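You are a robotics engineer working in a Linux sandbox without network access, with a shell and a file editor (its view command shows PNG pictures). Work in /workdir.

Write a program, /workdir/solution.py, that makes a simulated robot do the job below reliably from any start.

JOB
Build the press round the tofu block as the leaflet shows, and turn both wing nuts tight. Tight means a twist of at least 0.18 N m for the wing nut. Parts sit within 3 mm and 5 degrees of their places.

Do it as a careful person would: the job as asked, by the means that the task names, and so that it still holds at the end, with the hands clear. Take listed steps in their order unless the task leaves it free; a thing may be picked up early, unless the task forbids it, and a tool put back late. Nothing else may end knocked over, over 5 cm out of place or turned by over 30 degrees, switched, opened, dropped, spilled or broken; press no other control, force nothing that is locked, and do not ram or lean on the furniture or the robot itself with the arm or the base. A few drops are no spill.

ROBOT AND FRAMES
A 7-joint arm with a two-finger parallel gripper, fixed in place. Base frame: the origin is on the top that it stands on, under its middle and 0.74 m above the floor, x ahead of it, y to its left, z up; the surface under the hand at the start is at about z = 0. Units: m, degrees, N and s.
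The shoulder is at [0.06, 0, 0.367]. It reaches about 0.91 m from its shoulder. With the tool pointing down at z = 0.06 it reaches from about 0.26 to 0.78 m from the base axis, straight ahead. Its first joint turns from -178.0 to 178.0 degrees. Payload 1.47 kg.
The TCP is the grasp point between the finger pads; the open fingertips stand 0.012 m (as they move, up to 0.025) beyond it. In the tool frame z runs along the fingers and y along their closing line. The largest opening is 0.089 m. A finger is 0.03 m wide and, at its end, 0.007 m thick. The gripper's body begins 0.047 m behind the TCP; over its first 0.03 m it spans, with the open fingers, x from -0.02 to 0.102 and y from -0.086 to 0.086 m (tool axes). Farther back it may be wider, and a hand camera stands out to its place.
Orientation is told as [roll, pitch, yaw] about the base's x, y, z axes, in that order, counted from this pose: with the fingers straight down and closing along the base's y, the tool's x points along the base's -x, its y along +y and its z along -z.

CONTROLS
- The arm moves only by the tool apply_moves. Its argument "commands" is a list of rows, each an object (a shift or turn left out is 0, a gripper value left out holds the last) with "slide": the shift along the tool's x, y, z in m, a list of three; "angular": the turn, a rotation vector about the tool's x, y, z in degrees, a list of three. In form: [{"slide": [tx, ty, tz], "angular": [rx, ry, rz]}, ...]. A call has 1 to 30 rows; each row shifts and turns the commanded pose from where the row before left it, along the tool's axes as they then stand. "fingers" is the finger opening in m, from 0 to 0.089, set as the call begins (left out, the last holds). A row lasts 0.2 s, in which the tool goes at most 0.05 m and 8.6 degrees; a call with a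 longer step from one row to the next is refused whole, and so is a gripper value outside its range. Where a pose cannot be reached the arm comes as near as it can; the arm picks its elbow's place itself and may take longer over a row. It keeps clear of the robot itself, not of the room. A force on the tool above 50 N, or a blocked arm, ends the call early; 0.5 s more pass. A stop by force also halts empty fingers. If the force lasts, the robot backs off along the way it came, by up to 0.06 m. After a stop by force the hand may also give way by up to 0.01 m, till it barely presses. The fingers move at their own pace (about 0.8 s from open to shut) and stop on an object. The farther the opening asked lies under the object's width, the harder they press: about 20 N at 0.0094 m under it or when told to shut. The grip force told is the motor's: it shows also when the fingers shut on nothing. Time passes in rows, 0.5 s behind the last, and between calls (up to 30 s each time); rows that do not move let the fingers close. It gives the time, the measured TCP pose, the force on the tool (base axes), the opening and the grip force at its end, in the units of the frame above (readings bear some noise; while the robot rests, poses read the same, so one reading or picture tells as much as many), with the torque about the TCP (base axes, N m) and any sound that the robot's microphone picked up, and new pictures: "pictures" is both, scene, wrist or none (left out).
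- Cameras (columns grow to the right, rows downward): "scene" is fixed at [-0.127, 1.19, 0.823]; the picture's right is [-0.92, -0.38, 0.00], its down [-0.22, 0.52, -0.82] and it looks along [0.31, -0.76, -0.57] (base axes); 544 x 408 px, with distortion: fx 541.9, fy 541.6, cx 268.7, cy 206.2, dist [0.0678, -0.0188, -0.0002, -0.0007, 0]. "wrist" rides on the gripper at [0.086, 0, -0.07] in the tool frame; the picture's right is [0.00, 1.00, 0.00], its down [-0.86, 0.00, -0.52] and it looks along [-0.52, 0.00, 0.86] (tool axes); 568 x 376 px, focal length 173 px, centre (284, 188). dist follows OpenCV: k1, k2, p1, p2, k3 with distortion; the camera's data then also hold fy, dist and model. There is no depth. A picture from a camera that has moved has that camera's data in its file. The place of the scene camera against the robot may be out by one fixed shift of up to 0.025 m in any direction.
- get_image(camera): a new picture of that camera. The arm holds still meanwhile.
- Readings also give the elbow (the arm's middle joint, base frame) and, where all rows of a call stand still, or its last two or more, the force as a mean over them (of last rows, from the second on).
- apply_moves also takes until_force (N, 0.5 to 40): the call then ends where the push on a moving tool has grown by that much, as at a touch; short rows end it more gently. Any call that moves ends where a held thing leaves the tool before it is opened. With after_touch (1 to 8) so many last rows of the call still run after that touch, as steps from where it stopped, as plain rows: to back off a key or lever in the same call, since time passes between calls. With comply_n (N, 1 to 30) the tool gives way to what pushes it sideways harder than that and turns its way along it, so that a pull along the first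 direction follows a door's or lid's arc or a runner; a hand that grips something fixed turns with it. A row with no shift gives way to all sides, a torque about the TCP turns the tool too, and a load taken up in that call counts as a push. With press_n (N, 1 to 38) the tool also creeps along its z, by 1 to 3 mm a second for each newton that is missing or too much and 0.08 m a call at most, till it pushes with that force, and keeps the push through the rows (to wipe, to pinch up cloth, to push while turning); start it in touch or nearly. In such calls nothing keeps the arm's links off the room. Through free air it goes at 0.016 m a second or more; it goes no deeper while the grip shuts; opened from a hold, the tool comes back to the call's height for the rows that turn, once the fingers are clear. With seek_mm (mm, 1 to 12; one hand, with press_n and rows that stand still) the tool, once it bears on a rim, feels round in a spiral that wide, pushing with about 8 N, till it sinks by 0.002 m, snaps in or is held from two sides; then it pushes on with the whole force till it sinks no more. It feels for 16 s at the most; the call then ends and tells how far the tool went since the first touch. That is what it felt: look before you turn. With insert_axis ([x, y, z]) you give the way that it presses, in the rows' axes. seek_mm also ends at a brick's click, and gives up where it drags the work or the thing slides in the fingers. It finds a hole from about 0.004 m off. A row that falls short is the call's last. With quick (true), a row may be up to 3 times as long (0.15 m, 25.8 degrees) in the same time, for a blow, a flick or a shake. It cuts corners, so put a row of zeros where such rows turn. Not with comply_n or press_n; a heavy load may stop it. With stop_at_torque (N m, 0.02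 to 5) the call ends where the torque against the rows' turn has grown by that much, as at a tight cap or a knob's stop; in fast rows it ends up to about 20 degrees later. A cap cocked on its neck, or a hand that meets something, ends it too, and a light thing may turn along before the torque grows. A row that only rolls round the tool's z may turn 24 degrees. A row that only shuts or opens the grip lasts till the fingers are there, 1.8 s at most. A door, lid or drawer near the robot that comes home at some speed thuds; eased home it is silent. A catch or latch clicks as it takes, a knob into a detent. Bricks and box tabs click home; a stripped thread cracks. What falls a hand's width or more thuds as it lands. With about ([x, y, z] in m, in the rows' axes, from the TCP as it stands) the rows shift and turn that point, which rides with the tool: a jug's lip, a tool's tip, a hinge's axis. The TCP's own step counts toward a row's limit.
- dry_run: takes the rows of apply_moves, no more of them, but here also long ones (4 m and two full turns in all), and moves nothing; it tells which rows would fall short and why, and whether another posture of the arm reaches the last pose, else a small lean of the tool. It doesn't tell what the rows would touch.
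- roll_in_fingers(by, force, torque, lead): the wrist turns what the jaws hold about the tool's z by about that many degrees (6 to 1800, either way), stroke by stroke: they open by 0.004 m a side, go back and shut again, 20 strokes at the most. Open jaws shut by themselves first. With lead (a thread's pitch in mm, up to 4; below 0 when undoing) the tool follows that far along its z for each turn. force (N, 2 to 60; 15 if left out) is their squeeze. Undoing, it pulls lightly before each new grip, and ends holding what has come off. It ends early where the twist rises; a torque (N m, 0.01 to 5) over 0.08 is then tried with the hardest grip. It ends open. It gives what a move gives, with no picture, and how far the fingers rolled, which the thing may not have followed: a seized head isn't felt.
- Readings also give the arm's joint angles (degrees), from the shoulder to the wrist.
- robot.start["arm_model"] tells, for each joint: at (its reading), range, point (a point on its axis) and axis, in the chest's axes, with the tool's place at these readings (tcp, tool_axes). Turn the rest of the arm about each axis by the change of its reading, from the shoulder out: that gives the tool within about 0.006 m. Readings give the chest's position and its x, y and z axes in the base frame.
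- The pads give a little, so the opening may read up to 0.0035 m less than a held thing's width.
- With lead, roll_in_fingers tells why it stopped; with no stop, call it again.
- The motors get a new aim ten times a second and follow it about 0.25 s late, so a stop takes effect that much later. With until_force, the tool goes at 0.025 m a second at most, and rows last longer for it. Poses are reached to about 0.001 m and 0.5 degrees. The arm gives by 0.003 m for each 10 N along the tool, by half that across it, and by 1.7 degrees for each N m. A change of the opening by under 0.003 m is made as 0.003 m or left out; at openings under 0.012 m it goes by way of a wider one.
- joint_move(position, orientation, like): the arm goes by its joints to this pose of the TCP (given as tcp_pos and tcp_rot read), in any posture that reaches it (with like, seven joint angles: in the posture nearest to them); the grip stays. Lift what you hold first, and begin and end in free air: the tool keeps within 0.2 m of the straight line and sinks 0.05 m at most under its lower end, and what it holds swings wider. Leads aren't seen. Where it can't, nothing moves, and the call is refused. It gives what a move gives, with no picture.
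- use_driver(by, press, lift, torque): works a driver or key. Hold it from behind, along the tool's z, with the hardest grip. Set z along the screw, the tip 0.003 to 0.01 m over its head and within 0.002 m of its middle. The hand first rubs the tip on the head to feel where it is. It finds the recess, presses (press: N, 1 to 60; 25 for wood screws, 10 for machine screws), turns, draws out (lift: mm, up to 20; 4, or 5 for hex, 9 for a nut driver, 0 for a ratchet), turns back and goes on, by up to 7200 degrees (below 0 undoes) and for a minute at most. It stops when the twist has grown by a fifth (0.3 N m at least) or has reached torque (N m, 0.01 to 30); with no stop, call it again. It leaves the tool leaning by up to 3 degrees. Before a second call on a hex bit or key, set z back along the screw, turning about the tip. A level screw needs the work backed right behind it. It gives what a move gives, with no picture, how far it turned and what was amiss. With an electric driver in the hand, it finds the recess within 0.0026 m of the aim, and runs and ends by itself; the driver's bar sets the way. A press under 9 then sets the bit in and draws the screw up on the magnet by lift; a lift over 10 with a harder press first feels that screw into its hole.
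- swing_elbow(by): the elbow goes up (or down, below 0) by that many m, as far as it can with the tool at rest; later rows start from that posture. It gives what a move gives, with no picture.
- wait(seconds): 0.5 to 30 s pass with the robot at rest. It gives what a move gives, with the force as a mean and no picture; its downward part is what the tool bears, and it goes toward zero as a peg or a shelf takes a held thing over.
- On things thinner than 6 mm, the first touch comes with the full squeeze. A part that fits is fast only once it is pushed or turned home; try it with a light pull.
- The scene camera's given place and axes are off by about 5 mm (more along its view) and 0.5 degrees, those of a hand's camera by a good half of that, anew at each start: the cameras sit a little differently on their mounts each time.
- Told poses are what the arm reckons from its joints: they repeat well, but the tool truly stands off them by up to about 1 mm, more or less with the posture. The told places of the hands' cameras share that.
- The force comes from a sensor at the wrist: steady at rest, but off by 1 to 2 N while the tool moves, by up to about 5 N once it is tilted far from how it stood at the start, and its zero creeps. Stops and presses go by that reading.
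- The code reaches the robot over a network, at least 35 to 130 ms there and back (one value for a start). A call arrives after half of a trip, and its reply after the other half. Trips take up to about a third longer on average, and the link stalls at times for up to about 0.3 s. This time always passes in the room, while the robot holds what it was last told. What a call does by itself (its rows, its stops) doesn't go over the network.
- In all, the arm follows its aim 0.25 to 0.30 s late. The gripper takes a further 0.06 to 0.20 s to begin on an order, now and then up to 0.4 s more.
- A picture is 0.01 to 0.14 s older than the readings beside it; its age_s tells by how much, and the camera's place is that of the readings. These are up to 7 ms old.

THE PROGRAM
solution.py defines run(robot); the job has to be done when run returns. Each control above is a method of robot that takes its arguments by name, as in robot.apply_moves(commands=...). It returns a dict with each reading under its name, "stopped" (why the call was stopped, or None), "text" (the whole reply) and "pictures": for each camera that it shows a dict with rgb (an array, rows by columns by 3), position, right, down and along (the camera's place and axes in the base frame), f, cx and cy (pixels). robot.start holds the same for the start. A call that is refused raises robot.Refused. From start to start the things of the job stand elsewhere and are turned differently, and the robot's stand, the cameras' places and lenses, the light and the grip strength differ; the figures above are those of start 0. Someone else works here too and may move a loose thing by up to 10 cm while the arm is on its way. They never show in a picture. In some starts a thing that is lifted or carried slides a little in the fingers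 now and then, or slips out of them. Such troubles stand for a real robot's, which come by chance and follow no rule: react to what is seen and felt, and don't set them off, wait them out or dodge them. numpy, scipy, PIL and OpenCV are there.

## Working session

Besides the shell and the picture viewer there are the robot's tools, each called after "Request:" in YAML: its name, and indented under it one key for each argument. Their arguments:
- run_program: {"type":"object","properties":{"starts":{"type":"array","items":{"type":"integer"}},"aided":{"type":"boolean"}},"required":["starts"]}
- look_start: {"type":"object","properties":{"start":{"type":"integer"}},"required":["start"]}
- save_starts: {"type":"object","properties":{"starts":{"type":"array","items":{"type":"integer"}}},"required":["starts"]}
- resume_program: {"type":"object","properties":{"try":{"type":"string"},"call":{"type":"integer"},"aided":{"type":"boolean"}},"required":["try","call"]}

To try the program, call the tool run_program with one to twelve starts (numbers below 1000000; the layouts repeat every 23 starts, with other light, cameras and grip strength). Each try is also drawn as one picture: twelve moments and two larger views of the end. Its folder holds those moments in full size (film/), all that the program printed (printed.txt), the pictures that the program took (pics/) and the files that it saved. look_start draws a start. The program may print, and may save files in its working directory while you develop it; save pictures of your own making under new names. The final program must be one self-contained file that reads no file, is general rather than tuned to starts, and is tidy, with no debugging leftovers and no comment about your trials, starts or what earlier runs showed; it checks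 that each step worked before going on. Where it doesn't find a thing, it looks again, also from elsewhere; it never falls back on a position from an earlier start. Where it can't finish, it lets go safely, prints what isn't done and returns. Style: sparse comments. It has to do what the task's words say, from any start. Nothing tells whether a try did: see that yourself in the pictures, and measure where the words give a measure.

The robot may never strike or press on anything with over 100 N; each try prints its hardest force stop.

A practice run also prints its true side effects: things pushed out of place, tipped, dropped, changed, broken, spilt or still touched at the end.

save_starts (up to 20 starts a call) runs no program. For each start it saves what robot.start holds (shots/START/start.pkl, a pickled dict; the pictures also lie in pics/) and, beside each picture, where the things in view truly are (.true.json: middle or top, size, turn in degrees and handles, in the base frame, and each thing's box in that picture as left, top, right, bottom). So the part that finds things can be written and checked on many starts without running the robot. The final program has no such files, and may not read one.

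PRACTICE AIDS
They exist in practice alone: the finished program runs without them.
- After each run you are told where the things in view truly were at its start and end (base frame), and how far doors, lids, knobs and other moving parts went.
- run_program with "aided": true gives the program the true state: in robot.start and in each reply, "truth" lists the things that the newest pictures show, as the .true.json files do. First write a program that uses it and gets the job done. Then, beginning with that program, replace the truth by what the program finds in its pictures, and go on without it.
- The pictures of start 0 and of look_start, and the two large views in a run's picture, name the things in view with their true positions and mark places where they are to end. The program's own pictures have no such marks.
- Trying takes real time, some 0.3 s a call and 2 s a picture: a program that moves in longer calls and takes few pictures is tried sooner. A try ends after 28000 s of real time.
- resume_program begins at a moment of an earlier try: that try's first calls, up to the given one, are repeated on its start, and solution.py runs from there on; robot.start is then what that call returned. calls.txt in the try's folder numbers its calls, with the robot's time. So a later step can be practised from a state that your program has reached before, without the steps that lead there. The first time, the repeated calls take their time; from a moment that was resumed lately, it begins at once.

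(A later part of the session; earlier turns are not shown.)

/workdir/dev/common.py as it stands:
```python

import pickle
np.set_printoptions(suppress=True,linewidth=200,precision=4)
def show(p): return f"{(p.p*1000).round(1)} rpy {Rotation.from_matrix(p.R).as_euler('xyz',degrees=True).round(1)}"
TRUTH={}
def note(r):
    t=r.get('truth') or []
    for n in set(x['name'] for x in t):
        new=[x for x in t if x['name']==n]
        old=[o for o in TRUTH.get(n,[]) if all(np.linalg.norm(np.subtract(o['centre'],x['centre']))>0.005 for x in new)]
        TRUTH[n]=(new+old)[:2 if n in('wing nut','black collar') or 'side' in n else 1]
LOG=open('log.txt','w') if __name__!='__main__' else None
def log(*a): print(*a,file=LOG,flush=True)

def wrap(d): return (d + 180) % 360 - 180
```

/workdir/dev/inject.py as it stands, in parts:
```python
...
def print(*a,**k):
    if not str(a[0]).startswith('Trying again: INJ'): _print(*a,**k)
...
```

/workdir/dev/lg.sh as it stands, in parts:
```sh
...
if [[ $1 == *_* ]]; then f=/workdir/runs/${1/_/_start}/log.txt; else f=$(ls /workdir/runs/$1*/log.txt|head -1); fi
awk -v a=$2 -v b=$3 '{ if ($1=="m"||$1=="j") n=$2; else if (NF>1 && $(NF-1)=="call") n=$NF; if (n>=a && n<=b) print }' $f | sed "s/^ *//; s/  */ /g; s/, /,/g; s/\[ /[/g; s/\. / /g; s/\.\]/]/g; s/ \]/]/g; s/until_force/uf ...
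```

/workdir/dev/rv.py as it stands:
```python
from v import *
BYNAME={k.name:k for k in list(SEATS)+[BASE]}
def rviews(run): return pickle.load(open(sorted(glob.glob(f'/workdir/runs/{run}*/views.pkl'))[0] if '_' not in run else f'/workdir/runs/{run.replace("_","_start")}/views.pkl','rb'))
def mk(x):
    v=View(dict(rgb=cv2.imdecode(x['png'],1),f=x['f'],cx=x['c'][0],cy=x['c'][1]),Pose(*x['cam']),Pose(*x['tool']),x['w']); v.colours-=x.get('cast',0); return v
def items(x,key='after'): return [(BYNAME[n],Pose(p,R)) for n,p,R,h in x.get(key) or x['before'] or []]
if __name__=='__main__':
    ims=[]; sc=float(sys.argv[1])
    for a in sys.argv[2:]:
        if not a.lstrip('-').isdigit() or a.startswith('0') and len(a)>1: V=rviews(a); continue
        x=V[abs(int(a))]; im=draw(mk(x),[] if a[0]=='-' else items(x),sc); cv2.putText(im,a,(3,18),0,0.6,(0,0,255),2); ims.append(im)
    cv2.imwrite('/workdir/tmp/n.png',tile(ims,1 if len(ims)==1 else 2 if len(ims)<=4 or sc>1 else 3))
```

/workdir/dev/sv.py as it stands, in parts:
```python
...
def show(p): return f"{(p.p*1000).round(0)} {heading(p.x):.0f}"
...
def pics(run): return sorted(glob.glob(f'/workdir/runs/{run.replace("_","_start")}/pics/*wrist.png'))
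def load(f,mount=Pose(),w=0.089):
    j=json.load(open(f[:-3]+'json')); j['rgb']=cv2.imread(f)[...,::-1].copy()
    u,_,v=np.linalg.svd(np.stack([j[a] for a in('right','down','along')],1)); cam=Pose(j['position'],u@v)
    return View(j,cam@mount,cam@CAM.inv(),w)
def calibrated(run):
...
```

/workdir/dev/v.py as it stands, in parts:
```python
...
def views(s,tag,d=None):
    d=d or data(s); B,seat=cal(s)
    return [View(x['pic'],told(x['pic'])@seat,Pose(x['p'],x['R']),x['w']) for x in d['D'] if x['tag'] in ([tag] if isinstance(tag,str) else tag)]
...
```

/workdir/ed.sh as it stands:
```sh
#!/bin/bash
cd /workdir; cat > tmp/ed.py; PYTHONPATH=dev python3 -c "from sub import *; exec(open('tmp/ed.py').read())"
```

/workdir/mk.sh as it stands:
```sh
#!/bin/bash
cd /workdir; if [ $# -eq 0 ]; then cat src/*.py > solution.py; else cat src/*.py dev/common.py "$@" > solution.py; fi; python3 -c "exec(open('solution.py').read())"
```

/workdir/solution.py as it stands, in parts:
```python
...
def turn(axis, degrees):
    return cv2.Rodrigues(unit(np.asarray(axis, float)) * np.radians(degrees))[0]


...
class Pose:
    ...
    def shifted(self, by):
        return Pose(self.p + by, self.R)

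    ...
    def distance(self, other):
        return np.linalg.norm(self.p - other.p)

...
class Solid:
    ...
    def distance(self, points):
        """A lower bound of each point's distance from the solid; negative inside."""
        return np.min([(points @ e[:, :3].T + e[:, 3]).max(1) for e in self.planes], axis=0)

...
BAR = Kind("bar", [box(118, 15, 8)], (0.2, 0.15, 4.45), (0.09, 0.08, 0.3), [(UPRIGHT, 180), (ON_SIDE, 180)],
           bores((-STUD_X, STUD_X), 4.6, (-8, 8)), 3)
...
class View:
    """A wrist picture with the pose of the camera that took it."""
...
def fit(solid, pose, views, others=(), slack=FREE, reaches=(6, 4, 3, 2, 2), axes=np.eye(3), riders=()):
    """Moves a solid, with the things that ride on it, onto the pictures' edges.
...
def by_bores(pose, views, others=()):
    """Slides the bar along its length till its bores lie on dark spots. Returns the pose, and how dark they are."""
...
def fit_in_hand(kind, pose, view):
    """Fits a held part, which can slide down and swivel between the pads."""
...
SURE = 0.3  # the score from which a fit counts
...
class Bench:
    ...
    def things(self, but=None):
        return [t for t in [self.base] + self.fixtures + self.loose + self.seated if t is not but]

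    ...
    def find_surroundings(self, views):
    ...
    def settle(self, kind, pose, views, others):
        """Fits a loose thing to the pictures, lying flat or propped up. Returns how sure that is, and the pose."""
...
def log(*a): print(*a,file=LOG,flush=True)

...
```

```bash
cd /workdir && ./mk.sh; for r in 095 096; do echo == $r; grep -B1 -A11 "> reach_for" runs/${r}_start237/log.txt | grep -v "^ *>\|^--\| j " | sed 's/ t [0-9.]* / /; s/ T \[[^]]*\]//; s/stopped in row/stop/' | cut -c1-150 | head -21; done
```

```text
== 095
   = recognise 0.6853 wing nut [ 316.8 -680.1   19. ] rpy [ 89.9 -18.   16.9]  v3
     m 452 2 [-4.   1.5  5.7] {'fingers': 0.0518} [ 312.9 -683.5   62.5] [-6.6, 4.3, 106.6] w 51.5 g 0.1 F [0.4, -0.5, 0.3] 
     m 453 12 [-1.6 -0.1 23.6] {'until_force': 4} [ 315.2 -682.5   38.8] [-6.6, 4.2, 106.6] w 51.5 g 0.0 F [0.3, 0.0, 0.0] 
     m 454 10 [-0.5  0.8  6.9] {'until_force': 3} [ 315.1 -683.1   36.9] [-6.6, 4.2, 106.6] w 51.5 g 0.6 F [0.4, 0.3, 0.6] stop 6: the force on the to
     m 455 1 [ 0.   0.  -0.3] {} [ 315.1 -683.2   37. ] [-6.6, 4.2, 106.6] w 51.5 g 0.1 F [0.4, 0.0, 0.4] 
     m 456 1 [0. 0. 0.] {'fingers': 0.0278} [ 316.4 -685.9   43.4] [-6.6, 4.8, 106.6] w 29.3 g 3.1 F [1.0, -1.4, 5.9] 
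     m 457 5 [  1.3  -1.8 -15.8] {'until_force': 15} [ 315.7 -683.4   49.4] [-6.6, 4.3, 106.6] w 27.7 g 0.1 F [0.1, -0.4, 0.2] stop 4: the held thing 
      m 459 3 [0. 0. 0.] {} [ 315.7 -683.3   49. ] [-6.6, 4.2, 106.6] w 27.7 g 0.1 F [0.2, -0.1, 0.3] 
   ! inspect_grip Lost("the wing nut isn't in the fingers")
  ! take Lost("the wing nut isn't in the fingers")
 ! attempt Lost("the wing nut isn't in the fingers")
   = recognise 0.7133 wing nut [ 313.5 -682.3   19. ] rpy [ 91.6 -19.3   3.3]  v8
     m 473 2 [-0.5  1.5  6. ] {'fingers': 0.0517} [ 308.3 -689.3   60.6] [-7.3, 4.0, 92.8] w 51.5 g 0.0 F [0.3, -0.2, 0.3] 
     m 474 12 [-1.5 -0.1 22.2] {'until_force': 4} [ 311.6 -689.    38.8] [-7.3, 4.0, 92.8] w 51.5 g 0.0 F [0.3, -0.3, 0.2] 
     m 475 10 [-0.5  0.9  6.9] {'until_force': 3} [ 311.8 -689.5   37.3] [-7.2, 4.0, 92.8] w 51.5 g 0.4 F [0.1, 0.2, 1.2] stop 7: the force on the too
     m 476 1 [ 0.   0.  -0.3] {} [ 310.8 -688.8   37.3] [-7.3, 4.0, 92.8] w 51.5 g 0.1 F [-0.2, 0.8, 2.3] 
     m 477 1 [0. 0. 0.] {'fingers': 0.0277} [ 311.8 -688.4   38.3] [-7.2, 4.0, 92.8] w 41.7 g 21.2 F [0.2, -0.3, 1.0] 
     m 478 5 [  1.1  -2.  -15.8] {'until_force': 15} [ 311.3 -688.6   52.5] [-7.2, 4.0, 92.8] w 41.7 g 20.4 F [0.1, 0.0, 0.0] 
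   = inspect_grip 0.4677 vs grasp [ 0.1  0.2 -1.5] rpy [-1.6  0.1 -0. ]  v9
      m 480 8 [-64.7  11.7 -81.2] {} [ 286.3 -619.3  127.5] [-7.3, 4.0, 92.8] w 41.7 g 20.4 F [0.2, -0.4, 0.0] 
   = recognise 0.6649 wing nut [ 308.  -491.2   21. ] rpy [ -0.   -0.  107.2]  v13
== 096
   = recognise 0.7526 wing nut [ 327.5 -715.     9. ] rpy [ 93.2  14.9 -34.4]  v3
     m 452 2 [-3.4  0.7  5. ] {'fingers': 0.0237} [ 311.1 -709.6   53.7] [0.0, 29.9, 174.5] w 24.2 g 0.0 F [0.2, -0.2, 0.4] 
     m 453 7 [-6.8  0.  11.9] {'until_force': 4} [ 311.5 -709.9   39.9] [0.1, 29.9, 175.0] w 24.2 g 0.0 F [0.2, -0.2, 0.7] 
     m 454 10 [-3.5  0.   6.1] {'until_force': 3} [ 311.3 -710.4   39.5] [0.1, 29.9, 175.0] w 24.2 g 0.0 F [0.3, 0.1, 0.5] stop 5: the force on the to
     m 455 1 [-0.2  0.   0.4] {} [ 311.4 -710.4   39.5] [0.1, 29.9, 175.0] w 24.2 g 0.0 F [0.2, 0.2, 0.5] 
     m 456 1 [0. 0. 0.] {'fingers': 0.0} [ 311.4 -710.1   38.7] [0.0, 29.9, 175.0] w 0.0 g 16.4 F [0.1, -0.3, 0.7] 
  ! take Lost('the fingers shut on no wing nut')
 ! attempt Lost('the fingers shut on no wing nut')
    m 457 12 [  53.4  -84.7 -170.5] {} [ 280.4 -622.3  213.3] [0.2, 29.9, 175.0] w 0.0 g 16.0 F [0.4, 0.0, 0.5] 
    m 458 1 [0. 0. 0.] {'fingers': 0.089} [ 280.4 -622.2  212.8] [0.1, 29.9, 175.0] w 88.9 g 0.1 F [0.5, -0.3, 0.4] 
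   = recognise 0.6149 wing nut [ 328.  -723.7    9. ] rpy [ 88.  -18.  -66.7]  v13
     m 480 2 [-1.5  0.   5.8] {'fingers': 0.0231} [ 327.  -708.7   52.3] [-0.1, 15.0, 112.6] w 25.0 g 0.0 F [0.2, -0.1, 0.2] 
     m 481 7 [-3.6  0.1 13.5] {'until_force': 4} [ 326.8 -708.9   38.2] [-0.1, 15.0, 112.6] w 25.0 g 0.1 F [0.2, 0.3, 0.6] 
     m 482 1 [0. 0. 0.] {'fingers': 0.0} [ 326.8 -708.9   38.3] [-0.1, 15.0, 112.6] w 11.7 g 20.8 F [0.3, 0.2, 0.6] 
     m 483 5 [  4.1   0.  -15.5] {'until_force': 15} [ 326.5 -707.9   53.1] [-0.1, 15.0, 112.6] w 11.7 g 21.2 F [0.1, -0.1, -0.3] 
   = inspect_grip 0.6445 vs grasp [-2.4 -4.7 -0. ] rpy [-0.1  0.   1. ]  v14
      m 485 10 [ -70.5   -3.5 -111.7] {} [ 292.4 -617.8  143.8] [-0.1, 15.1, 112.6] w 11.7 g 21.0 F [0.3, 0.0, -0.3] 
       m 486 6 [ 22.    0.  -82.1] {} [ 292.2 -617.9  228.7] [-0.1, 15.0, 112.6] w 11.7 g 20.7 F [0.3, 0.0, 0.0] 
   = recognise 0.6924 wing nut [ 248.5 -489.8   21. ] rpy [  0.    0.  -62.5]  v17
     m 502 2 [-0.3  0.2  6. ] {'fingers': 0.054} [ 248.1 -490.    60.6] [0.2, -0.1, 27.8] w 53.4 g 0.1 F [0.7, 0.0, 0.2] 
     m 503 12 [ 0.   0.  22.3] {'until_force': 4} [ 248.2 -489.8   37.7] [0.2, -0.1, 27.8] w 53.4 g 0.1 F [0.4, -0.1, -0.1] 
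```

```bash
cd /workdir && ./ed.sh <<'E'
sub('g_eyes','''        latest, borne_out = fit(kind, pose, views[-1:], others, reaches=(2, 2))
        if kind is BAR:  # Its long edges look the same when it has been moved along them.
            borne_out, latest = bench.settle(kind, pose, views[-1:], others)
        if score < SURE or borne_out < 0.8 * SURE or (kind is BAR and latest.distance(pose) > 0.015):
''','''        if score < SURE or not bench.still_there(kind, pose, views[-1], others):
''')
sub('e_bench','''    def vacant(''','''    def still_there(self, kind, pose, view, others):
        if kind is BAR:  # Its long edges look the same when it has been moved along them.
            score, found = self.settle(kind, pose, [view], others)
            return score > SURE and found.distance(pose) < 0.015
        return fit(kind, pose, [view], others, reaches=(2, 2))[1] > 0.8 * SURE

    def vacant(''')
sub('c_fit','def by_bores(pose, views, others=()):','def by_bores(pose, views, others=(), most=45):')
sub('c_fit','np.arange(-45, 46)','np.arange(-most, most + 1)')
sub('c_fit','by_bores(pose, [view])[0]','by_bores(pose, [view], most=90)[0]')
E
./mk.sh; cat > dev/t78.py <<'E'
import rv,sv
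from sv import *
base,mount,V=calibrated('094_240'); fs=pics('094_240')
bar=Pose([.385,-.171,.018],turn(Z,78)); W=[load(fs[i],mount,w) for i,w in ((76,.044),(77,.03))]; b=Bench(base); b.find_surroundings(V)
print('still there',b.still_there(BAR,bar,W[0],b.things())); p,s=fit_in_hand(BAR,bar.shifted(.016*Z),W[1]); print(show(p),s)
n=0;bb=by_bores
for f in sorted(glob.glob('/workdir/runs/0[5-9]*/log.txt')):
    I=[int(l.split(' v')[-1]) for l in open(f) if '= inspect_grip' in l]
    if not I or not os.path.exists(f[:-7]+'views.pkl'): continue
    V=rv.rviews(f.split('/')[-2].replace('start',''))
    for i in I:
        x=V[i]
        if any(h and k=='bar' for k,_,_,h in x['before']):
            v=View(dict(rgb=cv2.imdecode(x['png'],1),f=x['f'],cx=x['c'][0],cy=x['c'][1]),Pose(*x['cam']),Pose(*x['tool']),x['w']); p=v.tool@Pose(*x['in_hand']); n+=1
            sv.by_bores=bb; a=fit_in_hand(BAR,p,v); sv.by_bores=lambda p,v,most:bb(p,v); c=fit_in_hand(BAR,p,v)
            if a[0].distance(c[0])>.0005: print(f,i,a[0].distance(c[0]),a[1],c[1])
print(n)
E
cd dev; python3 t78.py; cd ..; awk 'length>120' solution.py | wc -l; rm -rf tmp/src_097; cp -r src tmp/src_097; cp solution.py tmp/solution_097.py; tail -2 solution.py
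```

```text
still there False
[ 398. -112.   34.] 78 0.8290630817465516
119
0
    with contextlib.suppress(Failed):
        builder.rise()
```

Request:
run_program:
  starts: [253,254,255,256,257,258,259,260,261,262,263,264]

```text
start 253: the program ran to its end; ended at 1901 s after 930 calls; force stops 0; side effects: none; picture: runs/097_start253/film.png
truly, at the start (base frame, m): tofu press base middle [0.254, 0.185, 0.07], turned 84.0 degrees; tofu block middle [0.218, -0.055, 0.028], turned -90.0 degrees; long mould side middle [0.192, 0.482, 0.041], turned -87.0 degrees; short mould side middle [0.342, 0.49, 0.037], turned -87.0 degrees; black collar middle [0.384, -0.044, 0.016], turned 7.0 degrees; long mould side middle [0.267, 0.486, 0.041], turned -87.0 degrees; short mould side middle [0.417, 0.493, 0.037], turned -87.0 degrees; black collar middle [0.277, -0.143, 0.016], turned -113.0 degrees; press lid middle [0.218, -0.2, 0.03], turned -90.0 degrees; press bar middle [0.484, -0.184, 0.015], turned 96.0 degrees; wing nut middle [0.278, -0.285, 0.019], turned -115.0 degrees; wing nut middle [0.303, -0.21, 0.019], turned 61.0 degrees; tofu press leaflet middle [0.592, 0.196, 0.133], turned -90.0 degrees; green board middle [0.306, 0.508, 0.011], turned -87.0 degrees
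truly, at the end (base frame, m): tofu press base middle [0.258, 0.182, 0.07], turned 81.0 degrees; long mould side middle [0.223, 0.188, 0.051], turned 81.0 degrees; short mould side middle [0.267, 0.234, 0.055], turned 171.0 degrees; black collar middle [0.274, 0.279, 0.126], turned -108.0 degrees; long mould side middle [0.294, 0.177, 0.051], turned -99.0 degrees; short mould side middle [0.251, 0.131, 0.055], turned -9.0 degrees; black collar middle [0.244, 0.086, 0.126], turned 30.0 degrees; press lid middle [0.259, 0.183, 0.084], turned 81.0 degrees; press bar middle [0.259, 0.183, 0.112], turned -99.0 degrees; wing nut middle [0.243, 0.085, 0.143], turned -67.0 degrees; wing nut middle [0.274, 0.279, 0.143], turned 87.0 degrees; teal board middle [0.313, -0.13, 0.005], turned -90.0 degrees; tofu press leaflet middle [0.592, 0.196, 0.133], turned -90.0 degrees
Trying again: the tofu isn't in the fingers.
Trying again: the arm stopped on its way (the held thing left the tool; the commanded pose is now the measured one).
Trying again: the bar isn't where it was.
Trying again: the arm stopped on its way (the held thing left the tool; the commanded pose is now the measured one).
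Trying again: the wing nut didn't take the thread.
Trying again: the wing nut didn't take the thread.
The press is built and both wing nuts are tight.

start 254: the program ran to its end; ended at 1193 s after 596 calls; force stops 0; side effects: none; picture: runs/097_start254/film.png
truly, at the start (base frame, m): tofu press base middle [0.338, 0.232, 0.07], turned -91.0 degrees; tofu block middle [0.204, 0.001, 0.028], turned -94.0 degrees; long mould side middle [0.188, 0.511, 0.041], turned -89.0 degrees; short mould side middle [0.338, 0.514, 0.037], turned -89.0 degrees; black collar middle [0.316, 0.069, 0.016], turned 144.0 degrees; long mould side middle [0.263, 0.513, 0.041], turned -89.0 degrees; short mould side middle [0.413, 0.515, 0.037], turned -89.0 degrees; black collar middle [0.438, -0.158, 0.016], turned -163.0 degrees; press lid middle [0.193, -0.143, 0.03], turned -94.0 degrees; press bar middle [0.392, -0.088, 0.018], turned -94.0 degrees; wing nut middle [0.271, -0.007, 0.019], turned -97.0 degrees; wing nut middle [0.33, -0.042, 0.019], turned -44.0 degrees; green board middle [0.303, 0.533, 0.011], turned -89.0 degrees; tofu press leaflet middle [0.598, 0.266, 0.133], turned -90.0 degrees
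truly, at the end (base frame, m): tofu press base middle [0.338, 0.233, 0.07], turned -92.0 degrees; long mould side middle [0.302, 0.235, 0.051], turned -92.0 degrees; short mould side middle [0.336, 0.181, 0.055], turned 178.0 degrees; black collar middle [0.335, 0.135, 0.126], turned -24.0 degrees; long mould side middle [0.374, 0.231, 0.051], turned -92.0 degrees; short mould side middle [0.34, 0.285, 0.055], turned -2.0 degrees; black collar middle [0.342, 0.33, 0.126], turned -56.0 degrees; press lid middle [0.338, 0.233, 0.084], turned 88.0 degrees; press bar middle [0.338, 0.234, 0.112], turned 87.0 degrees; wing nut middle [0.334, 0.135, 0.143], turned -99.0 degrees; wing nut middle [0.342, 0.331, 0.143], turned 83.0 degrees; teal board middle [0.293, -0.081, 0.005], turned -94.0 degrees; tofu press leaflet middle [0.598, 0.266, 0.133], turned -90.0 degrees; green board middle [0.303, 0.533, 0.011], turned -89.0 degrees
Trying again: the lid isn't where it was.
Trying again: the hand didn't get there (out of reach).
The press is built and both wing nuts are tight.

start 255: the program ran to its end; ended at 1507 s after 680 calls; force stops 0; side effects: none; picture: runs/097_start255/film.png
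truly, at the start (base frame, m): tofu press base middle [0.518, 0.019, 0.07], turned -135.0 degrees; tofu block middle [0.264, -0.031, 0.028], turned 27.0 degrees; long mould side middle [0.613, 0.345, 0.041], turned -138.0 degrees; short mould side middle [0.713, 0.233, 0.037], turned -138.0 degrees; black collar middle [0.384, -0.086, 0.016], turned 144.0 degrees; long mould side middle [0.663, 0.289, 0.041], turned -138.0 degrees; short mould side middle [0.763, 0.177, 0.037], turned -138.0 degrees; black collar middle [0.407, -0.252, 0.011], turned 51.0 degrees; press lid middle [0.123, -0.186, 0.03], turned -102.0 degrees; press bar middle [0.327, -0.222, 0.018], turned -137.0 degrees; wing nut middle [0.256, -0.152, 0.019], turned -72.0 degrees; wing nut middle [0.163, -0.3, 0.009], turned -84.0 degrees; teal board middle [0.259, -0.148, 0.005], turned -137.0 degrees; tofu press leaflet middle [0.663, -0.182, 0.133], turned -134.0 degrees
truly, at the end (base frame, m): tofu press base middle [0.518, 0.019, 0.07], turned -135.0 degrees; long mould side middle [0.492, 0.044, 0.051], turned -135.0 degrees; short mould side middle [0.481, -0.018, 0.055], turned 135.0 degrees; black collar middle [0.449, -0.049, 0.126], turned -169.0 degrees; long mould side middle [0.543, -0.007, 0.051], turned -135.0 degrees; short mould side middle [0.554, 0.056, 0.055], turned 135.0 degrees; black collar middle [0.587, 0.089, 0.126], turned -157.0 degrees; press lid middle [0.518, 0.019, 0.084], turned 45.0 degrees; press bar middle [0.517, 0.019, 0.112], turned 45.0 degrees; wing nut middle [0.448, -0.05, 0.143], turned 37.0 degrees; wing nut middle [0.587, 0.089, 0.143], turned 35.0 degrees; tofu press leaflet middle [0.663, -0.182, 0.133], turned -134.0 degrees; teal board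 middle [0.259, -0.148, 0.005], turned -137.0 degrees
Trying again: the bar isn't where it was.
Trying again: the arm stopped on its way (the held thing left the tool; the commanded pose is now the measured one).
Trying again: the wing nut isn't in the fingers.
The press is built and both wing nuts are tight.

start 256: the program ran to its end; ended at 2131 s after 766 calls; force stops 0; side effects: none; picture: runs/097_start256/film.png
truly, at the start (base frame, m): tofu press base middle [0.294, 0.321, 0.07], turned -93.0 degrees; tofu block middle [0.241, 0.132, 0.028], turned -156.0 degrees; long mould side middle [0.192, 0.624, 0.041], turned -92.0 degrees; short mould side middle [0.342, 0.62, 0.037], turned -92.0 degrees; black collar middle [0.342, 0.113, 0.016], turned -54.0 degrees; long mould side middle [0.267, 0.622, 0.041], turned -92.0 degrees; short mould side middle [0.417, 0.617, 0.037], turned -92.0 degrees; black collar middle [0.291, -0.034, 0.016], turned -22.0 degrees; press lid middle [0.223, -0.02, 0.03], turned -92.0 degrees; press bar middle [0.484, -0.022, 0.016], turned 105.0 degrees; wing nut middle [0.38, -0.045, 0.019], turned -45.0 degrees; wing nut middle [0.342, -0.16, 0.009], turned -170.0 degrees; tofu press leaflet middle [0.588, 0.33, 0.133], turned -90.0 degrees; green board middle [0.308, 0.641, 0.011], turned -92.0 degrees
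truly, at the end (base frame, m): tofu press base middle [0.293, 0.319, 0.07], turned -93.0 degrees; long mould side middle [0.257, 0.322, 0.051], turned -93.0 degrees; short mould side middle [0.291, 0.268, 0.055], turned 177.0 degrees; black collar middle [0.299, 0.418, 0.126], turned -33.0 degrees; long mould side middle [0.329, 0.318, 0.051], turned -93.0 degrees; short mould side middle [0.296, 0.371, 0.055], turned 177.0 degrees; black collar middle [0.638, 0.098, 0.011], turned -85.0 degrees; press lid middle [0.294, 0.32, 0.084], turned -93.0 degrees; press bar middle [0.294, 0.319, 0.112], turned -93.0 degrees; wing nut middle [0.378, -0.043, 0.019], turned -45.0 degrees; wing nut middle [0.342, -0.16, 0.009], turned -170.0 degrees; teal board middle [0.313, 0.02, 0.005], turned -90.0 degrees; tofu press leaflet middle [0.588, 0.33, 0.133], turned -90.0 degrees
Trying again: the tofu isn't where it was.
Trying again: the short side isn't in the fingers.
Trying again: the arm stopped on its way (the held thing left the tool; the commanded pose is now the measured one).
Trying again: the hand didn't get there (out of reach).
Trying again: the fingers didn't get down to the bar.
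Trying again: the arm stopped on its way (the held thing left the tool; the commanded pose is now the measured one).
Trying again: the arm stopped on its way (the held thing left the tool; the commanded pose is now the measured one).
Trying again: the collar can't be gripped where it lies.
Trying again: the collar can't be gripped where it lies.
Trying again: the collar isn't where it was.
Trying again: the collar can't be gripped where it lies.
Trying again: the collar isn't where it was.
Trying again: the collar isn't where it was.
Trying again: the collar can't be gripped where it lies.
Trying again: the collar can't be gripped where it lies.
Trying again: the collar can't be gripped where it lies.
Trying again: the collar can't be gripped where it lies.
Trying again: the collar can't be gripped where it lies.
Trying again: the collar can't be gripped where it lies.
Trying again: the collar can't be gripped where it lies.
Trying again: the collar can't be gripped where it lies.
Trying again: the collar can't be gripped where it lies.
Trying again: the collar can't be gripped where it lies.
Trying again: the collar can't be gripped where it lies.
Trying again: the collar can't be gripped where it lies.
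Trying again: the collar can't be gripped where it lies.
Trying again: the collar can't be gripped where it lies.
Trying again: the collar can't be gripped where it lies.
Trying again: the collar can't be gripped where it lies.
Stopped: the collar couldn't be fitted. Not done: collar, wing nut, wing nut.

start 257: the program ran to its end; ended at 1452 s after 687 calls; force stops 0; side effects: none; picture: runs/097_start257/film.png
truly, at the start (base frame, m): tofu press base middle [0.321, 0.295, 0.07], turned -12.0 degrees; tofu block middle [0.214, 0.067, 0.028], turned -91.0 degrees; long mould side middle [0.194, 0.571, 0.041], turned -89.0 degrees; short mould side middle [0.344, 0.575, 0.037], turned -89.0 degrees; black collar middle [0.292, 0.127, 0.016], turned 63.0 degrees; long mould side middle [0.269, 0.573, 0.041], turned -89.0 degrees; short mould side middle [0.419, 0.576, 0.037], turned -89.0 degrees; black collar middle [0.272, 0.015, 0.016], turned 148.0 degrees; press lid middle [0.211, -0.078, 0.03], turned -91.0 degrees; press bar middle [0.458, -0.088, 0.018], turned 14.0 degrees; wing nut middle [0.481, -0.002, 0.009], turned -97.0 degrees; wing nut middle [0.344, -0.183, 0.009], turned 69.0 degrees; green board middle [0.308, 0.594, 0.011], turned -89.0 degrees
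truly, at the end (base frame, m): tofu press base middle [0.32, 0.294, 0.07], turned -12.0 degrees; long mould side middle [0.313, 0.259, 0.051], turned 168.0 degrees; short mould side middle [0.372, 0.283, 0.055], turned -102.0 degrees; black collar middle [0.416, 0.274, 0.126], turned 68.0 degrees; long mould side middle [0.328, 0.329, 0.051], turned 168.0 degrees; short mould side middle [0.27, 0.305, 0.055], turned 78.0 degrees; black collar middle [0.225, 0.314, 0.126], turned 118.0 degrees; press lid middle [0.321, 0.294, 0.084], turned -12.0 degrees; press bar middle [0.32, 0.294, 0.112], turned -12.0 degrees; wing nut middle [0.224, 0.314, 0.143], turned 114.0 degrees; wing nut middle [0.416, 0.273, 0.143], turned -107.0 degrees; green board middle [0.308, 0.594, 0.011], turned -89.0 degrees; teal board middle [0.307, -0.01, 0.005], turned -91.0 degrees; tofu press leaflet middle [0.602, 0.272, 0.133], turned -90.0 degrees
Trying again: the tofu isn't where it was.
The press is built and both wing nuts are tight.

start 258: the program ran to its end; ended at 1366 s after 611 calls; force stops 0; side effects: none; picture: runs/097_start258/film.png
truly, at the start (base frame, m): tofu press base middle [0.286, -0.319, 0.07], turned 178.0 degrees; tofu block middle [-0.014, -0.252, 0.028], turned -8.0 degrees; long mould side middle [0.57, -0.198, 0.041], turned -180.0 degrees; short mould side middle [0.57, -0.348, 0.037], turned -180.0 degrees; black collar middle [0.066, -0.277, 0.016], turned -152.0 degrees; long mould side middle [0.57, -0.273, 0.041], turned -180.0 degrees; short mould side middle [0.57, -0.423, 0.037], turned -180.0 degrees; black collar middle [-0.156, -0.313, 0.016], turned -9.0 degrees; press lid middle [-0.18, -0.239, 0.03],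 turned 26.0 degrees; press bar middle [0.019, -0.391, 0.018], turned 166.0 degrees; wing nut middle [-0.088, -0.489, 0.011], turned 179.0 degrees; wing nut middle [-0.199, -0.351, 0.009], turned 3.0 degrees; tofu press leaflet middle [0.288, -0.586, 0.133], turned -180.0 degrees; teal board middle [-0.03, -0.313, 0.005], turned -180.0 degrees
truly, at the end (base frame, m): tofu press base middle [0.285, -0.319, 0.07], turned 176.0 degrees; long mould side middle [0.287, -0.283, 0.051], turned 176.0 degrees; short mould side middle [0.336, -0.322, 0.055], turned 86.0 degrees; black collar middle [0.383, -0.326, 0.126], turned -31.0 degrees; long mould side middle [0.282, -0.355, 0.051], turned 176.0 degrees; short mould side middle [0.233, -0.315, 0.055], turned -94.0 degrees; black collar middle [0.187, -0.314, 0.126], turned 119.0 degrees; press lid middle [0.285, -0.319, 0.084], turned 176.0 degrees; press bar middle [0.284, -0.32, 0.112], turned 176.0 degrees; wing nut middle [0.382, -0.326, 0.143], turned 169.0 degrees; wing nut middle [0.187, -0.313, 0.143], turned -27.0 degrees; teal board middle [-0.03, -0.313, 0.005], turned -180.0 degrees; tofu press leaflet middle [0.288, -0.586, 0.133], turned -180.0 degrees; green board middle [0.59, -0.313, 0.011], turned -180.0 degrees
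Trying again: the short side isn't in the fingers.
Trying again: the bar isn't where it was.
Trying again: the bar isn't in the fingers.
The press is built and both wing nuts are tight.

start 259: the program ran to its end; ended at 1220 s after 551 calls; force stops 0; side effects: none; picture: runs/097_start259/film.png
truly, at the start (base frame, m): tofu press base middle [0.306, 0.286, 0.07], turned -18.0 degrees; tofu block middle [0.226, 0.061, 0.028], turned -104.0 degrees; long mould side middle [0.191, 0.585, 0.041], turned -92.0 degrees; short mould side middle [0.341, 0.581, 0.037], turned -92.0 degrees; black collar middle [0.372, 0.064, 0.016], turned 171.0 degrees; long mould side middle [0.266, 0.583, 0.041], turned -92.0 degrees; short mould side middle [0.415, 0.579, 0.037], turned -92.0 degrees; black collar middle [0.283, -0.074, 0.016], turned -88.0 degrees; press lid middle [0.218, -0.1, 0.03], turned -90.0 degrees; press bar middle [0.413, -0.03, 0.018], turned -90.0 degrees; wing nut middle [0.365, -0.037, 0.019], turned -132.0 degrees; wing nut middle [0.331, -0.185, 0.019], turned -141.0 degrees; tofu press leaflet middle [0.601, 0.302, 0.133], turned -89.0 degrees; green board middle [0.306, 0.602, 0.011], turned -92.0 degrees
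truly, at the end (base frame, m): tofu press base middle [0.304, 0.282, 0.07], turned -17.0 degrees; long mould side middle [0.293, 0.248, 0.051], turned 163.0 degrees; short mould side middle [0.354, 0.268, 0.055], turned 73.0 degrees; black collar middle [0.397, 0.254, 0.126], turned 122.0 degrees; long mould side middle [0.315, 0.317, 0.051], turned 163.0 degrees; short mould side middle [0.254, 0.299, 0.055], turned 73.0 degrees; black collar middle [0.211, 0.312, 0.126], turned -146.0 degrees; press lid middle [0.305, 0.282, 0.084], turned 163.0 degrees; press bar middle [0.303, 0.283, 0.112], turned 163.0 degrees; wing nut middle [0.21, 0.312, 0.143], turned -71.0 degrees; wing nut middle [0.397, 0.253, 0.143], turned -98.0 degrees; green board middle [0.306, 0.602, 0.011], turned -92.0 degrees; tofu press leaflet middle [0.601, 0.302, 0.133], turned -89.0 degrees; teal board middle [0.313, -0.03, 0.005], turned -90.0 degrees
Trying again: the fingers didn't get down to the lid.
The press is built and both wing nuts are tight.

start 260: the program ran to its end; ended at 1360 s after 635 calls; force stops 0; side effects: none; picture: runs/097_start260/film.png
truly, at the start (base frame, m): tofu press base middle [0.338, -0.217, 0.07], turned -90.0 degrees; tofu block middle [0.191, -0.418, 0.028], turned 18.0 degrees; long mould side middle [0.196, 0.067, 0.041], turned -91.0 degrees; short mould side middle [0.346, 0.065, 0.037], turned -91.0 degrees; black collar middle [0.285, -0.397, 0.016], turned -106.0 degrees; long mould side middle [0.271, 0.066, 0.041], turned -91.0 degrees; short mould side middle [0.421, 0.064, 0.037], turned -91.0 degrees; black collar middle [0.271, -0.694, 0.016], turned -63.0 degrees; press lid middle [0.213, -0.549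, 0.03], turned -35.0 degrees; press bar middle [0.448, -0.552, 0.018], turned 16.0 degrees; wing nut middle [0.297, -0.466, 0.019], turned 93.0 degrees; wing nut middle [0.32, -0.68, 0.019], turned 17.0 degrees; tofu press leaflet middle [0.588, -0.22, 0.133], turned -90.0 degrees; teal board middle [0.281, -0.543, 0.005], turned -81.0 degrees
truly, at the end (base frame, m): tofu press base middle [0.337, -0.216, 0.07], turned -93.0 degrees; long mould side middle [0.301, -0.214, 0.051], turned 87.0 degrees; short mould side middle [0.334, -0.268, 0.055], turned 177.0 degrees; black collar middle [0.333, -0.313, 0.126], turned -115.0 degrees; long mould side middle [0.373, -0.217, 0.051], turned -93.0 degrees; short mould side middle [0.339, -0.163, 0.055], turned 177.0 degrees; black collar middle [0.342, -0.119, 0.126], turned 156.0 degrees; press lid middle [0.337, -0.216, 0.084], turned -93.0 degrees; press bar middle [0.337, -0.216, 0.112], turned 87.0 degrees; wing nut middle [0.332, -0.314, 0.143], turned -9.0 degrees; wing nut middle [0.341, -0.118, 0.143], turned -67.0 degrees; green board middle [0.311, 0.086, 0.011], turned -91.0 degrees; tofu press leaflet middle [0.592, -0.218, 0.133], turned -91.0 degrees
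Trying again: the long side isn't in the fingers.
Trying again: the wing nut isn't in the fingers.
The press is built and both wing nuts are tight.

start 261: the program ran to its end; ended at 1189 s after 605 calls; force stops 0; side effects: none; picture: runs/097_start261/film.png
truly, at the start (base frame, m): tofu press base middle [0.351, 0.279, 0.07], turned -91.0 degrees; tofu block middle [0.214, 0.039, 0.028], turned -89.0 degrees; long mould side middle [0.198, 0.561, 0.041], turned -90.0 degrees; short mould side middle [0.348, 0.561, 0.037], turned -90.0 degrees; black collar middle [0.277, 0.085, 0.016], turned -13.0 degrees; long mould side middle [0.273, 0.561, 0.041], turned -90.0 degrees; short mould side middle [0.423, 0.562, 0.037], turned -90.0 degrees; black collar middle [0.359, 0.031, 0.016], turned -16.0 degrees; press lid middle [0.255, -0.209, 0.028], turned -51.0 degrees; press bar middle [0.411, -0.033, 0.018], turned -89.0 degrees; wing nut middle [0.462, -0.078, 0.019], turned -127.0 degrees; wing nut middle [0.309, -0.076, 0.019], turned 120.0 degrees; tofu press leaflet middle [0.597, 0.278, 0.133], turned -91.0 degrees; green board middle [0.313, 0.581, 0.011], turned -90.0 degrees
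truly, at the end (base frame, m): tofu press base middle [0.352, 0.279, 0.07], turned -91.0 degrees; long mould side middle [0.316, 0.28, 0.051], turned -91.0 degrees; short mould side middle [0.354, 0.332, 0.055], turned 179.0 degrees; black collar middle [0.351, 0.181, 0.126], turned -58.0 degrees; long mould side middle [0.388, 0.279, 0.051], turned -91.0 degrees; short mould side middle [0.352, 0.228, 0.055], turned -1.0 degrees; black collar middle [0.354, 0.378, 0.126], turned -95.0 degrees; press lid middle [0.353, 0.279, 0.084], turned 89.0 degrees; press bar middle [0.352, 0.278, 0.112], turned -91.0 degrees; wing nut middle [0.354, 0.377, 0.143], turned -132.0 degrees; wing nut middle [0.35, 0.181, 0.143], turned 66.0 degrees; tofu press leaflet middle [0.597, 0.278, 0.133], turned -91.0 degrees; teal board middle [0.311, -0.034, 0.005], turned -89.0 degrees; green board middle [0.313, 0.581, 0.011], turned -90.0 degrees
The press is built and both wing nuts are tight.

start 262: the program ran to its end; ended at 1283 s after 607 calls; force stops 0; side effects: none; picture: runs/097_start262/film.png
truly, at the start (base frame, m): tofu press base middle [0.283, 0.3, 0.07], turned -106.0 degrees; tofu block middle [0.227, 0.089, 0.028], turned 175.0 degrees; long mould side middle [0.199, 0.601, 0.041], turned -90.0 degrees; short mould side middle [0.349, 0.601, 0.037], turned -90.0 degrees; black collar middle [0.367, 0.104, 0.016], turned 176.0 degrees; long mould side middle [0.274, 0.601, 0.041], turned -90.0 degrees; short mould side middle [0.424, 0.601, 0.037], turned -90.0 degrees; black collar middle [0.268, -0.064, 0.016], turned 9.0 degrees; press lid middle [0.21, -0.121, 0.03], turned -87.0 degrees; press bar middle [0.435, -0.058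, 0.018], turned 132.0 degrees; wing nut middle [0.314, -0.087, 0.021], turned -87.0 degrees; wing nut middle [0.411, -0.201, 0.019], turned 103.0 degrees; tofu press leaflet middle [0.595, 0.31, 0.133], turned -92.0 degrees; teal board middle [0.302, -0.047, 0.005], turned -87.0 degrees
truly, at the end (base frame, m): tofu press base middle [0.281, 0.299, 0.07], turned -107.0 degrees; long mould side middle [0.247, 0.309, 0.051], turned -107.0 degrees; short mould side middle [0.297, 0.349, 0.055], turned 164.0 degrees; black collar middle [0.31, 0.393, 0.126], turned 86.0 degrees; long mould side middle [0.316, 0.289, 0.051], turned -107.0 degrees; short mould side middle [0.266, 0.249, 0.055], turned -16.0 degrees; black collar middle [0.254, 0.206, 0.126], turned -53.0 degrees; press lid middle [0.282, 0.299, 0.084], turned -107.0 degrees; press bar middle [0.282, 0.299, 0.112], turned -107.0 degrees; wing nut middle [0.309, 0.393, 0.143], turned 76.0 degrees; wing nut middle [0.253, 0.205, 0.143], turned 140.0 degrees; teal board middle [0.302, -0.047, 0.005], turned -87.0 degrees; tofu press leaflet middle [0.595, 0.31, 0.133], turned -92.0 degrees
Trying again: the hand didn't get there (stopped in row 1: the held thing left the tool; the commanded pose is now the measured one).
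Trying again: the wing nut didn't take the thread.
The press is built and both wing nuts are tight.

start 263: the program ran to its end; ended at 1486 s after 717 calls; force stops 0; side effects: none; picture: runs/097_start263/film.png
truly, at the start (base frame, m): tofu press base middle [0.337, 0.166, 0.07], turned -172.0 degrees; tofu block middle [0.236, -0.048, 0.028], turned 123.0 degrees; long mould side middle [0.198, 0.52, 0.041], turned -90.0 degrees; short mould side middle [0.348, 0.52, 0.037], turned -90.0 degrees; black collar middle [0.319, 0.02, 0.016], turned 110.0 degrees; long mould side middle [0.273, 0.52, 0.041], turned -90.0 degrees; short mould side middle [0.423, 0.52, 0.037], turned -90.0 degrees; black collar middle [0.492, -0.077, 0.006], turned -91.0 degrees; press lid middle [0.215, -0.252, 0.03], turned -16.0 degrees; press bar middle [0.384, -0.172, 0.018], turned 78.0 degrees; wing nut middle [0.27, -0.183, 0.019], turned -150.0 degrees; wing nut middle [0.453, -0.198, 0.019], turned 6.0 degrees; tofu press leaflet middle [0.596, 0.216, 0.133], turned -92.0 degrees; teal board middle [0.299, -0.125, 0.005], turned -94.0 degrees
truly, at the end (base frame, m): tofu press base middle [0.338, 0.163, 0.07], turned -172.0 degrees; long mould side middle [0.343, 0.128, 0.051], turned -172.0 degrees; short mould side middle [0.39, 0.171, 0.055], turned -83.0 degrees; black collar middle [0.241, 0.15, 0.126], turned -48.0 degrees; long mould side middle [0.334, 0.199, 0.051], turned -172.0 degrees; short mould side middle [0.287, 0.156, 0.055], turned 98.0 degrees; black collar middle [0.436, 0.177, 0.126], turned -80.0 degrees; press lid middle [0.339, 0.163, 0.084], turned 8.0 degrees; press bar middle [0.339, 0.163, 0.112], turned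 -172.0 degrees; wing nut middle [0.241, 0.15, 0.143], turned 165.0 degrees; wing nut middle [0.435, 0.177, 0.143], turned 46.0 degrees; teal board middle [0.299, -0.125, 0.005], turned -94.0 degrees; tofu press leaflet middle [0.601, 0.217, 0.133], turned -91.0 degrees; green board middle [0.313, 0.54, 0.011], turned -90.0 degrees
Trying again: the arm stopped on its way (the held thing left the tool; the commanded pose is now the measured one).
Trying again: the wing nut isn't in the fingers.
The press is built and both wing nuts are tight.

start 264: the program ran to its end; ended at 1274 s after 604 calls; force stops 0; side effects: none; picture: runs/097_start264/film.png
truly, at the start (base frame, m): tofu press base middle [0.335, 0.282, 0.07], turned -83.0 degrees; tofu block middle [0.237, 0.062, 0.028], turned 129.0 degrees; long mould side middle [0.198, 0.57, 0.041], turned -90.0 degrees; short mould side middle [0.348, 0.57, 0.037], turned -90.0 degrees; black collar middle [0.347, 0.06, 0.016], turned -40.0 degrees; long mould side middle [0.273, 0.57, 0.041], turned -90.0 degrees; short mould side middle [0.423, 0.57, 0.037], turned -90.0 degrees; black collar middle [0.453, 0.008, 0.016], turned -112.0 degrees; press lid middle [0.22, -0.09, 0.03], turned -80.0 degrees; press bar middle [0.404, -0.03, 0.018], turned -92.0 degrees; wing nut middle [0.315, -0.019, 0.019], turned 45.0 degrees; wing nut middle [0.478, -0.059, 0.009], turned 127.0 degrees; green board middle [0.313, 0.59, 0.011], turned -90.0 degrees
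truly, at the end (base frame, m): tofu press base middle [0.334, 0.28, 0.07], turned -83.0 degrees; long mould side middle [0.299, 0.276, 0.051], turned -83.0 degrees; short mould side middle [0.328, 0.332, 0.055], turned -173.0 degrees; black collar middle [0.348, 0.184, 0.126], turned 75.0 degrees; long mould side middle [0.37, 0.285, 0.051], turned -83.0 degrees; short mould side middle [0.342, 0.23, 0.055], turned 7.0 degrees; black collar middle [0.321, 0.378, 0.126], turned -1.0 degrees; press lid middle [0.334, 0.281, 0.084], turned 97.0 degrees; press bar middle [0.335, 0.28, 0.112], turned 97.0 degrees; wing nut middle [0.322, 0.377, 0.143], turned -87.0 degrees; wing nut middle [0.347, 0.183, 0.143], turned 56.0 degrees; teal board middle [0.304, -0.027, 0.005], turned -92.0 degrees; tofu press leaflet middle [0.595, 0.32, 0.133], turned -91.0 degrees
Trying again: the wing nut isn't in the fingers.
The press is built and both wing nuts are tight.
```

```bash
cd /workdir && ls && diff solution.py tmp/solution_097.py && echo same && wc -l solution.py && ls runs 2>/dev/null | tail -15; ls -d */097* 2>/dev/null
```

```text
dev
ed.sh
mk.sh
pics
runs
shots
solution.py
src
start0
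tmp
same
2073 solution.py
094_start241
095_start237
096_start237
097_start253
097_start254
097_start255
097_start256
097_start257
097_start258
097_start259
097_start260
097_start261
097_start262
097_start263
097_start264
runs/097_start253
runs/097_start254
runs/097_start255
runs/097_start256
runs/097_start257
runs/097_start258
runs/097_start259
runs/097_start260
runs/097_start261
runs/097_start262
runs/097_start263
runs/097_start264
```

```bash
cd /workdir && cat runs/097_start256/printed.txt; ls runs/097_start256; ls runs/097_start256/pics | tail -30; cat dev/endcheck2.py; cat dev/pv.py dev/sheet.py
```

```text
Trying again: the tofu isn't where it was.
Trying again: the short side isn't in the fingers.
Trying again: the arm stopped on its way (the held thing left the tool; the commanded pose is now the measured one).
Trying again: the hand didn't get there (out of reach).
Trying again: the fingers didn't get down to the bar.
Trying again: the arm stopped on its way (the held thing left the tool; the commanded pose is now the measured one).
Trying again: the arm stopped on its way (the held thing left the tool; the commanded pose is now the measured one).
Trying again: the collar can't be gripped where it lies.
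Trying again: the collar can't be gripped where it lies.
Trying again: the collar isn't where it was.
Trying again: the collar can't be gripped where it lies.
Trying again: the collar isn't where it was.
Trying again: the collar isn't where it was.
Trying again: the collar can't be gripped where it lies.
Trying again: the collar can't be gripped where it lies.
Trying again: the collar can't be gripped where it lies.
Trying again: the collar can't be gripped where it lies.
Trying again: the collar can't be gripped where it lies.
Trying again: the collar can't be gripped where it lies.
Trying again: the collar can't be gripped where it lies.
Trying again: the collar can't be gripped where it lies.
Trying again: the collar can't be gripped where it lies.
Trying again: the collar can't be gripped where it lies.
Trying again: the collar can't be gripped where it lies.
Trying again: the collar can't be gripped where it lies.
Trying again: the collar can't be gripped where it lies.
Trying again: the collar can't be gripped where it lies.
Trying again: the collar can't be gripped where it lies.
Trying again: the collar can't be gripped where it lies.
Stopped: the collar couldn't be fitted. Not done: collar, wing nut, wing nut.
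calls.txt
film
film.png
pics
printed.txt
solution.py
775_wrist.json
775_wrist.png
779_wrist.json
779_wrist.png
782_wrist.json
782_wrist.png
787_wrist.json
787_wrist.png
790_wrist.json
790_wrist.png
794_wrist.json
794_wrist.png
797_wrist.json
797_wrist.png
801_wrist.json
801_wrist.png
804_wrist.json
804_wrist.png
809_wrist.json
809_wrist.png
812_wrist.json
812_wrist.png
816_wrist.json
816_wrist.png
819_wrist.json
819_wrist.png
823_wrist.json
823_wrist.png
826_wrist.json
826_wrist.png
import re
s=open('/workdir/dev/endcheck.py').read()
D='''215 353 276 -93 317 279 -93 389 274 -93 356 329 177 350 225 -3 354 277 87 354 275 -93 348 179 359 373 359 374 347 178
219 302 333 -90 266 333 -90 338 333 -90 302 385 -180 302 281 0 302 333 90 302 332 90 303 235 301 431 301 431 302 235
220 329 298 -86 293 295 -86 365 300 -86 326 350 -176 333 246 4 329 298 94 329 297 94 336 200 323 396 322 395 336 200
221 407 -11 -130 380 13 -130 435 -33 -130 441 30 -40 374 -50 -40 407 -9 50 408 -10 -130 470 64 345 -86 344 -86 470 65
222 337 -318 179 338 -282 180 337 -354 179 389 -318 89 285 -318 -91 338 -319 -1 336 -319 179 435 -320 239 -317 435 -319 239 -317
223 296 287 -88 261 286 -88 332 288 -88 295 339 2 299 235 2 296 287 -88 295 287 92 293 384 299 188 293 385 300 189
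224 302 252 -89 266 252 -89 338 253 -89 300 304 1 303 201 2 302 252 -89 302 252 -89 305 154 300 349 300 350 304 154
225 342 279 -88 306 278 -88 378 280 -88 341 331 2 344 227 2 342 279 -88 343 278 -88 339 376 345 181 339 377 345 181
226 454 57 -149 436 88 -149 474 27 -149 500 84 121 411 30 122 455 57 -149 454 57 32 538 108 371 7 538 108 371 6
227 365 286 -95 329 290 -95 401 283 -95 369 338 175 360 234 -5 365 286 -95 366 285 85 374 384 357 189 374 384 357 188
228 321 242 -8 315 206 172 325 277 172 372 234 -98 269 248 82 321 241 172 321 241 172 224 255 418 229 418 228 224 255
229 485 42 -136 460 68 -136 510 16 -136 447 6 134 522 77 134 485 42 -136 485 41 44 415 -25 556 109 556 110 414 -26'''
exec('import numpy as np\n'+s[s.index("for l in D.split"):])
import sys,glob,cv2,numpy as np
run=sys.argv[1].replace('_','_start'); fs=sorted(glob.glob(f'/workdir/runs/{run}/pics/*wrist.png'))
ims=[]
for a in sys.argv[2:]:
    f=fs[int(a)]; im=cv2.imread(f)[20:330,100:470]; im=cv2.resize(im,None,fx=1.1,fy=1.1,interpolation=cv2.INTER_CUBIC); cv2.putText(im,a+' '+f.split('/')[-1][:3],(3,18),0,0.6,(0,0,255),2); ims.append(im)
while len(ims)%3: ims.append(ims[0]*0)
cv2.imwrite('/workdir/tmp/n.png',np.vstack([np.hstack(ims[i:i+3]) for i in range(0,len(ims),3)]))
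import sys,glob,cv2,numpy as np
run=sys.argv[1].replace('_','_start'); fs=sorted(glob.glob(f'/workdir/runs/{run}/pics/*wrist.png'),key=lambda f:int(f.split('/')[-1].split('_')[0]))
ims=[]
for a in range(int(sys.argv[2]),min(int(sys.argv[3]),len(fs))):
    im=cv2.resize(cv2.imread(fs[a])[:320],(200,113),interpolation=cv2.INTER_AREA); cv2.putText(im,str(a),(3,14),0,0.5,(0,0,255),2); ims.append(im)
while len(ims)%7: ims.append(ims[0]*0)
cv2.imwrite('/workdir/tmp/n.png',np.vstack([np.hstack(ims[i:i+7]) for i in range(0,len(ims),7)])); print(len(fs))
```

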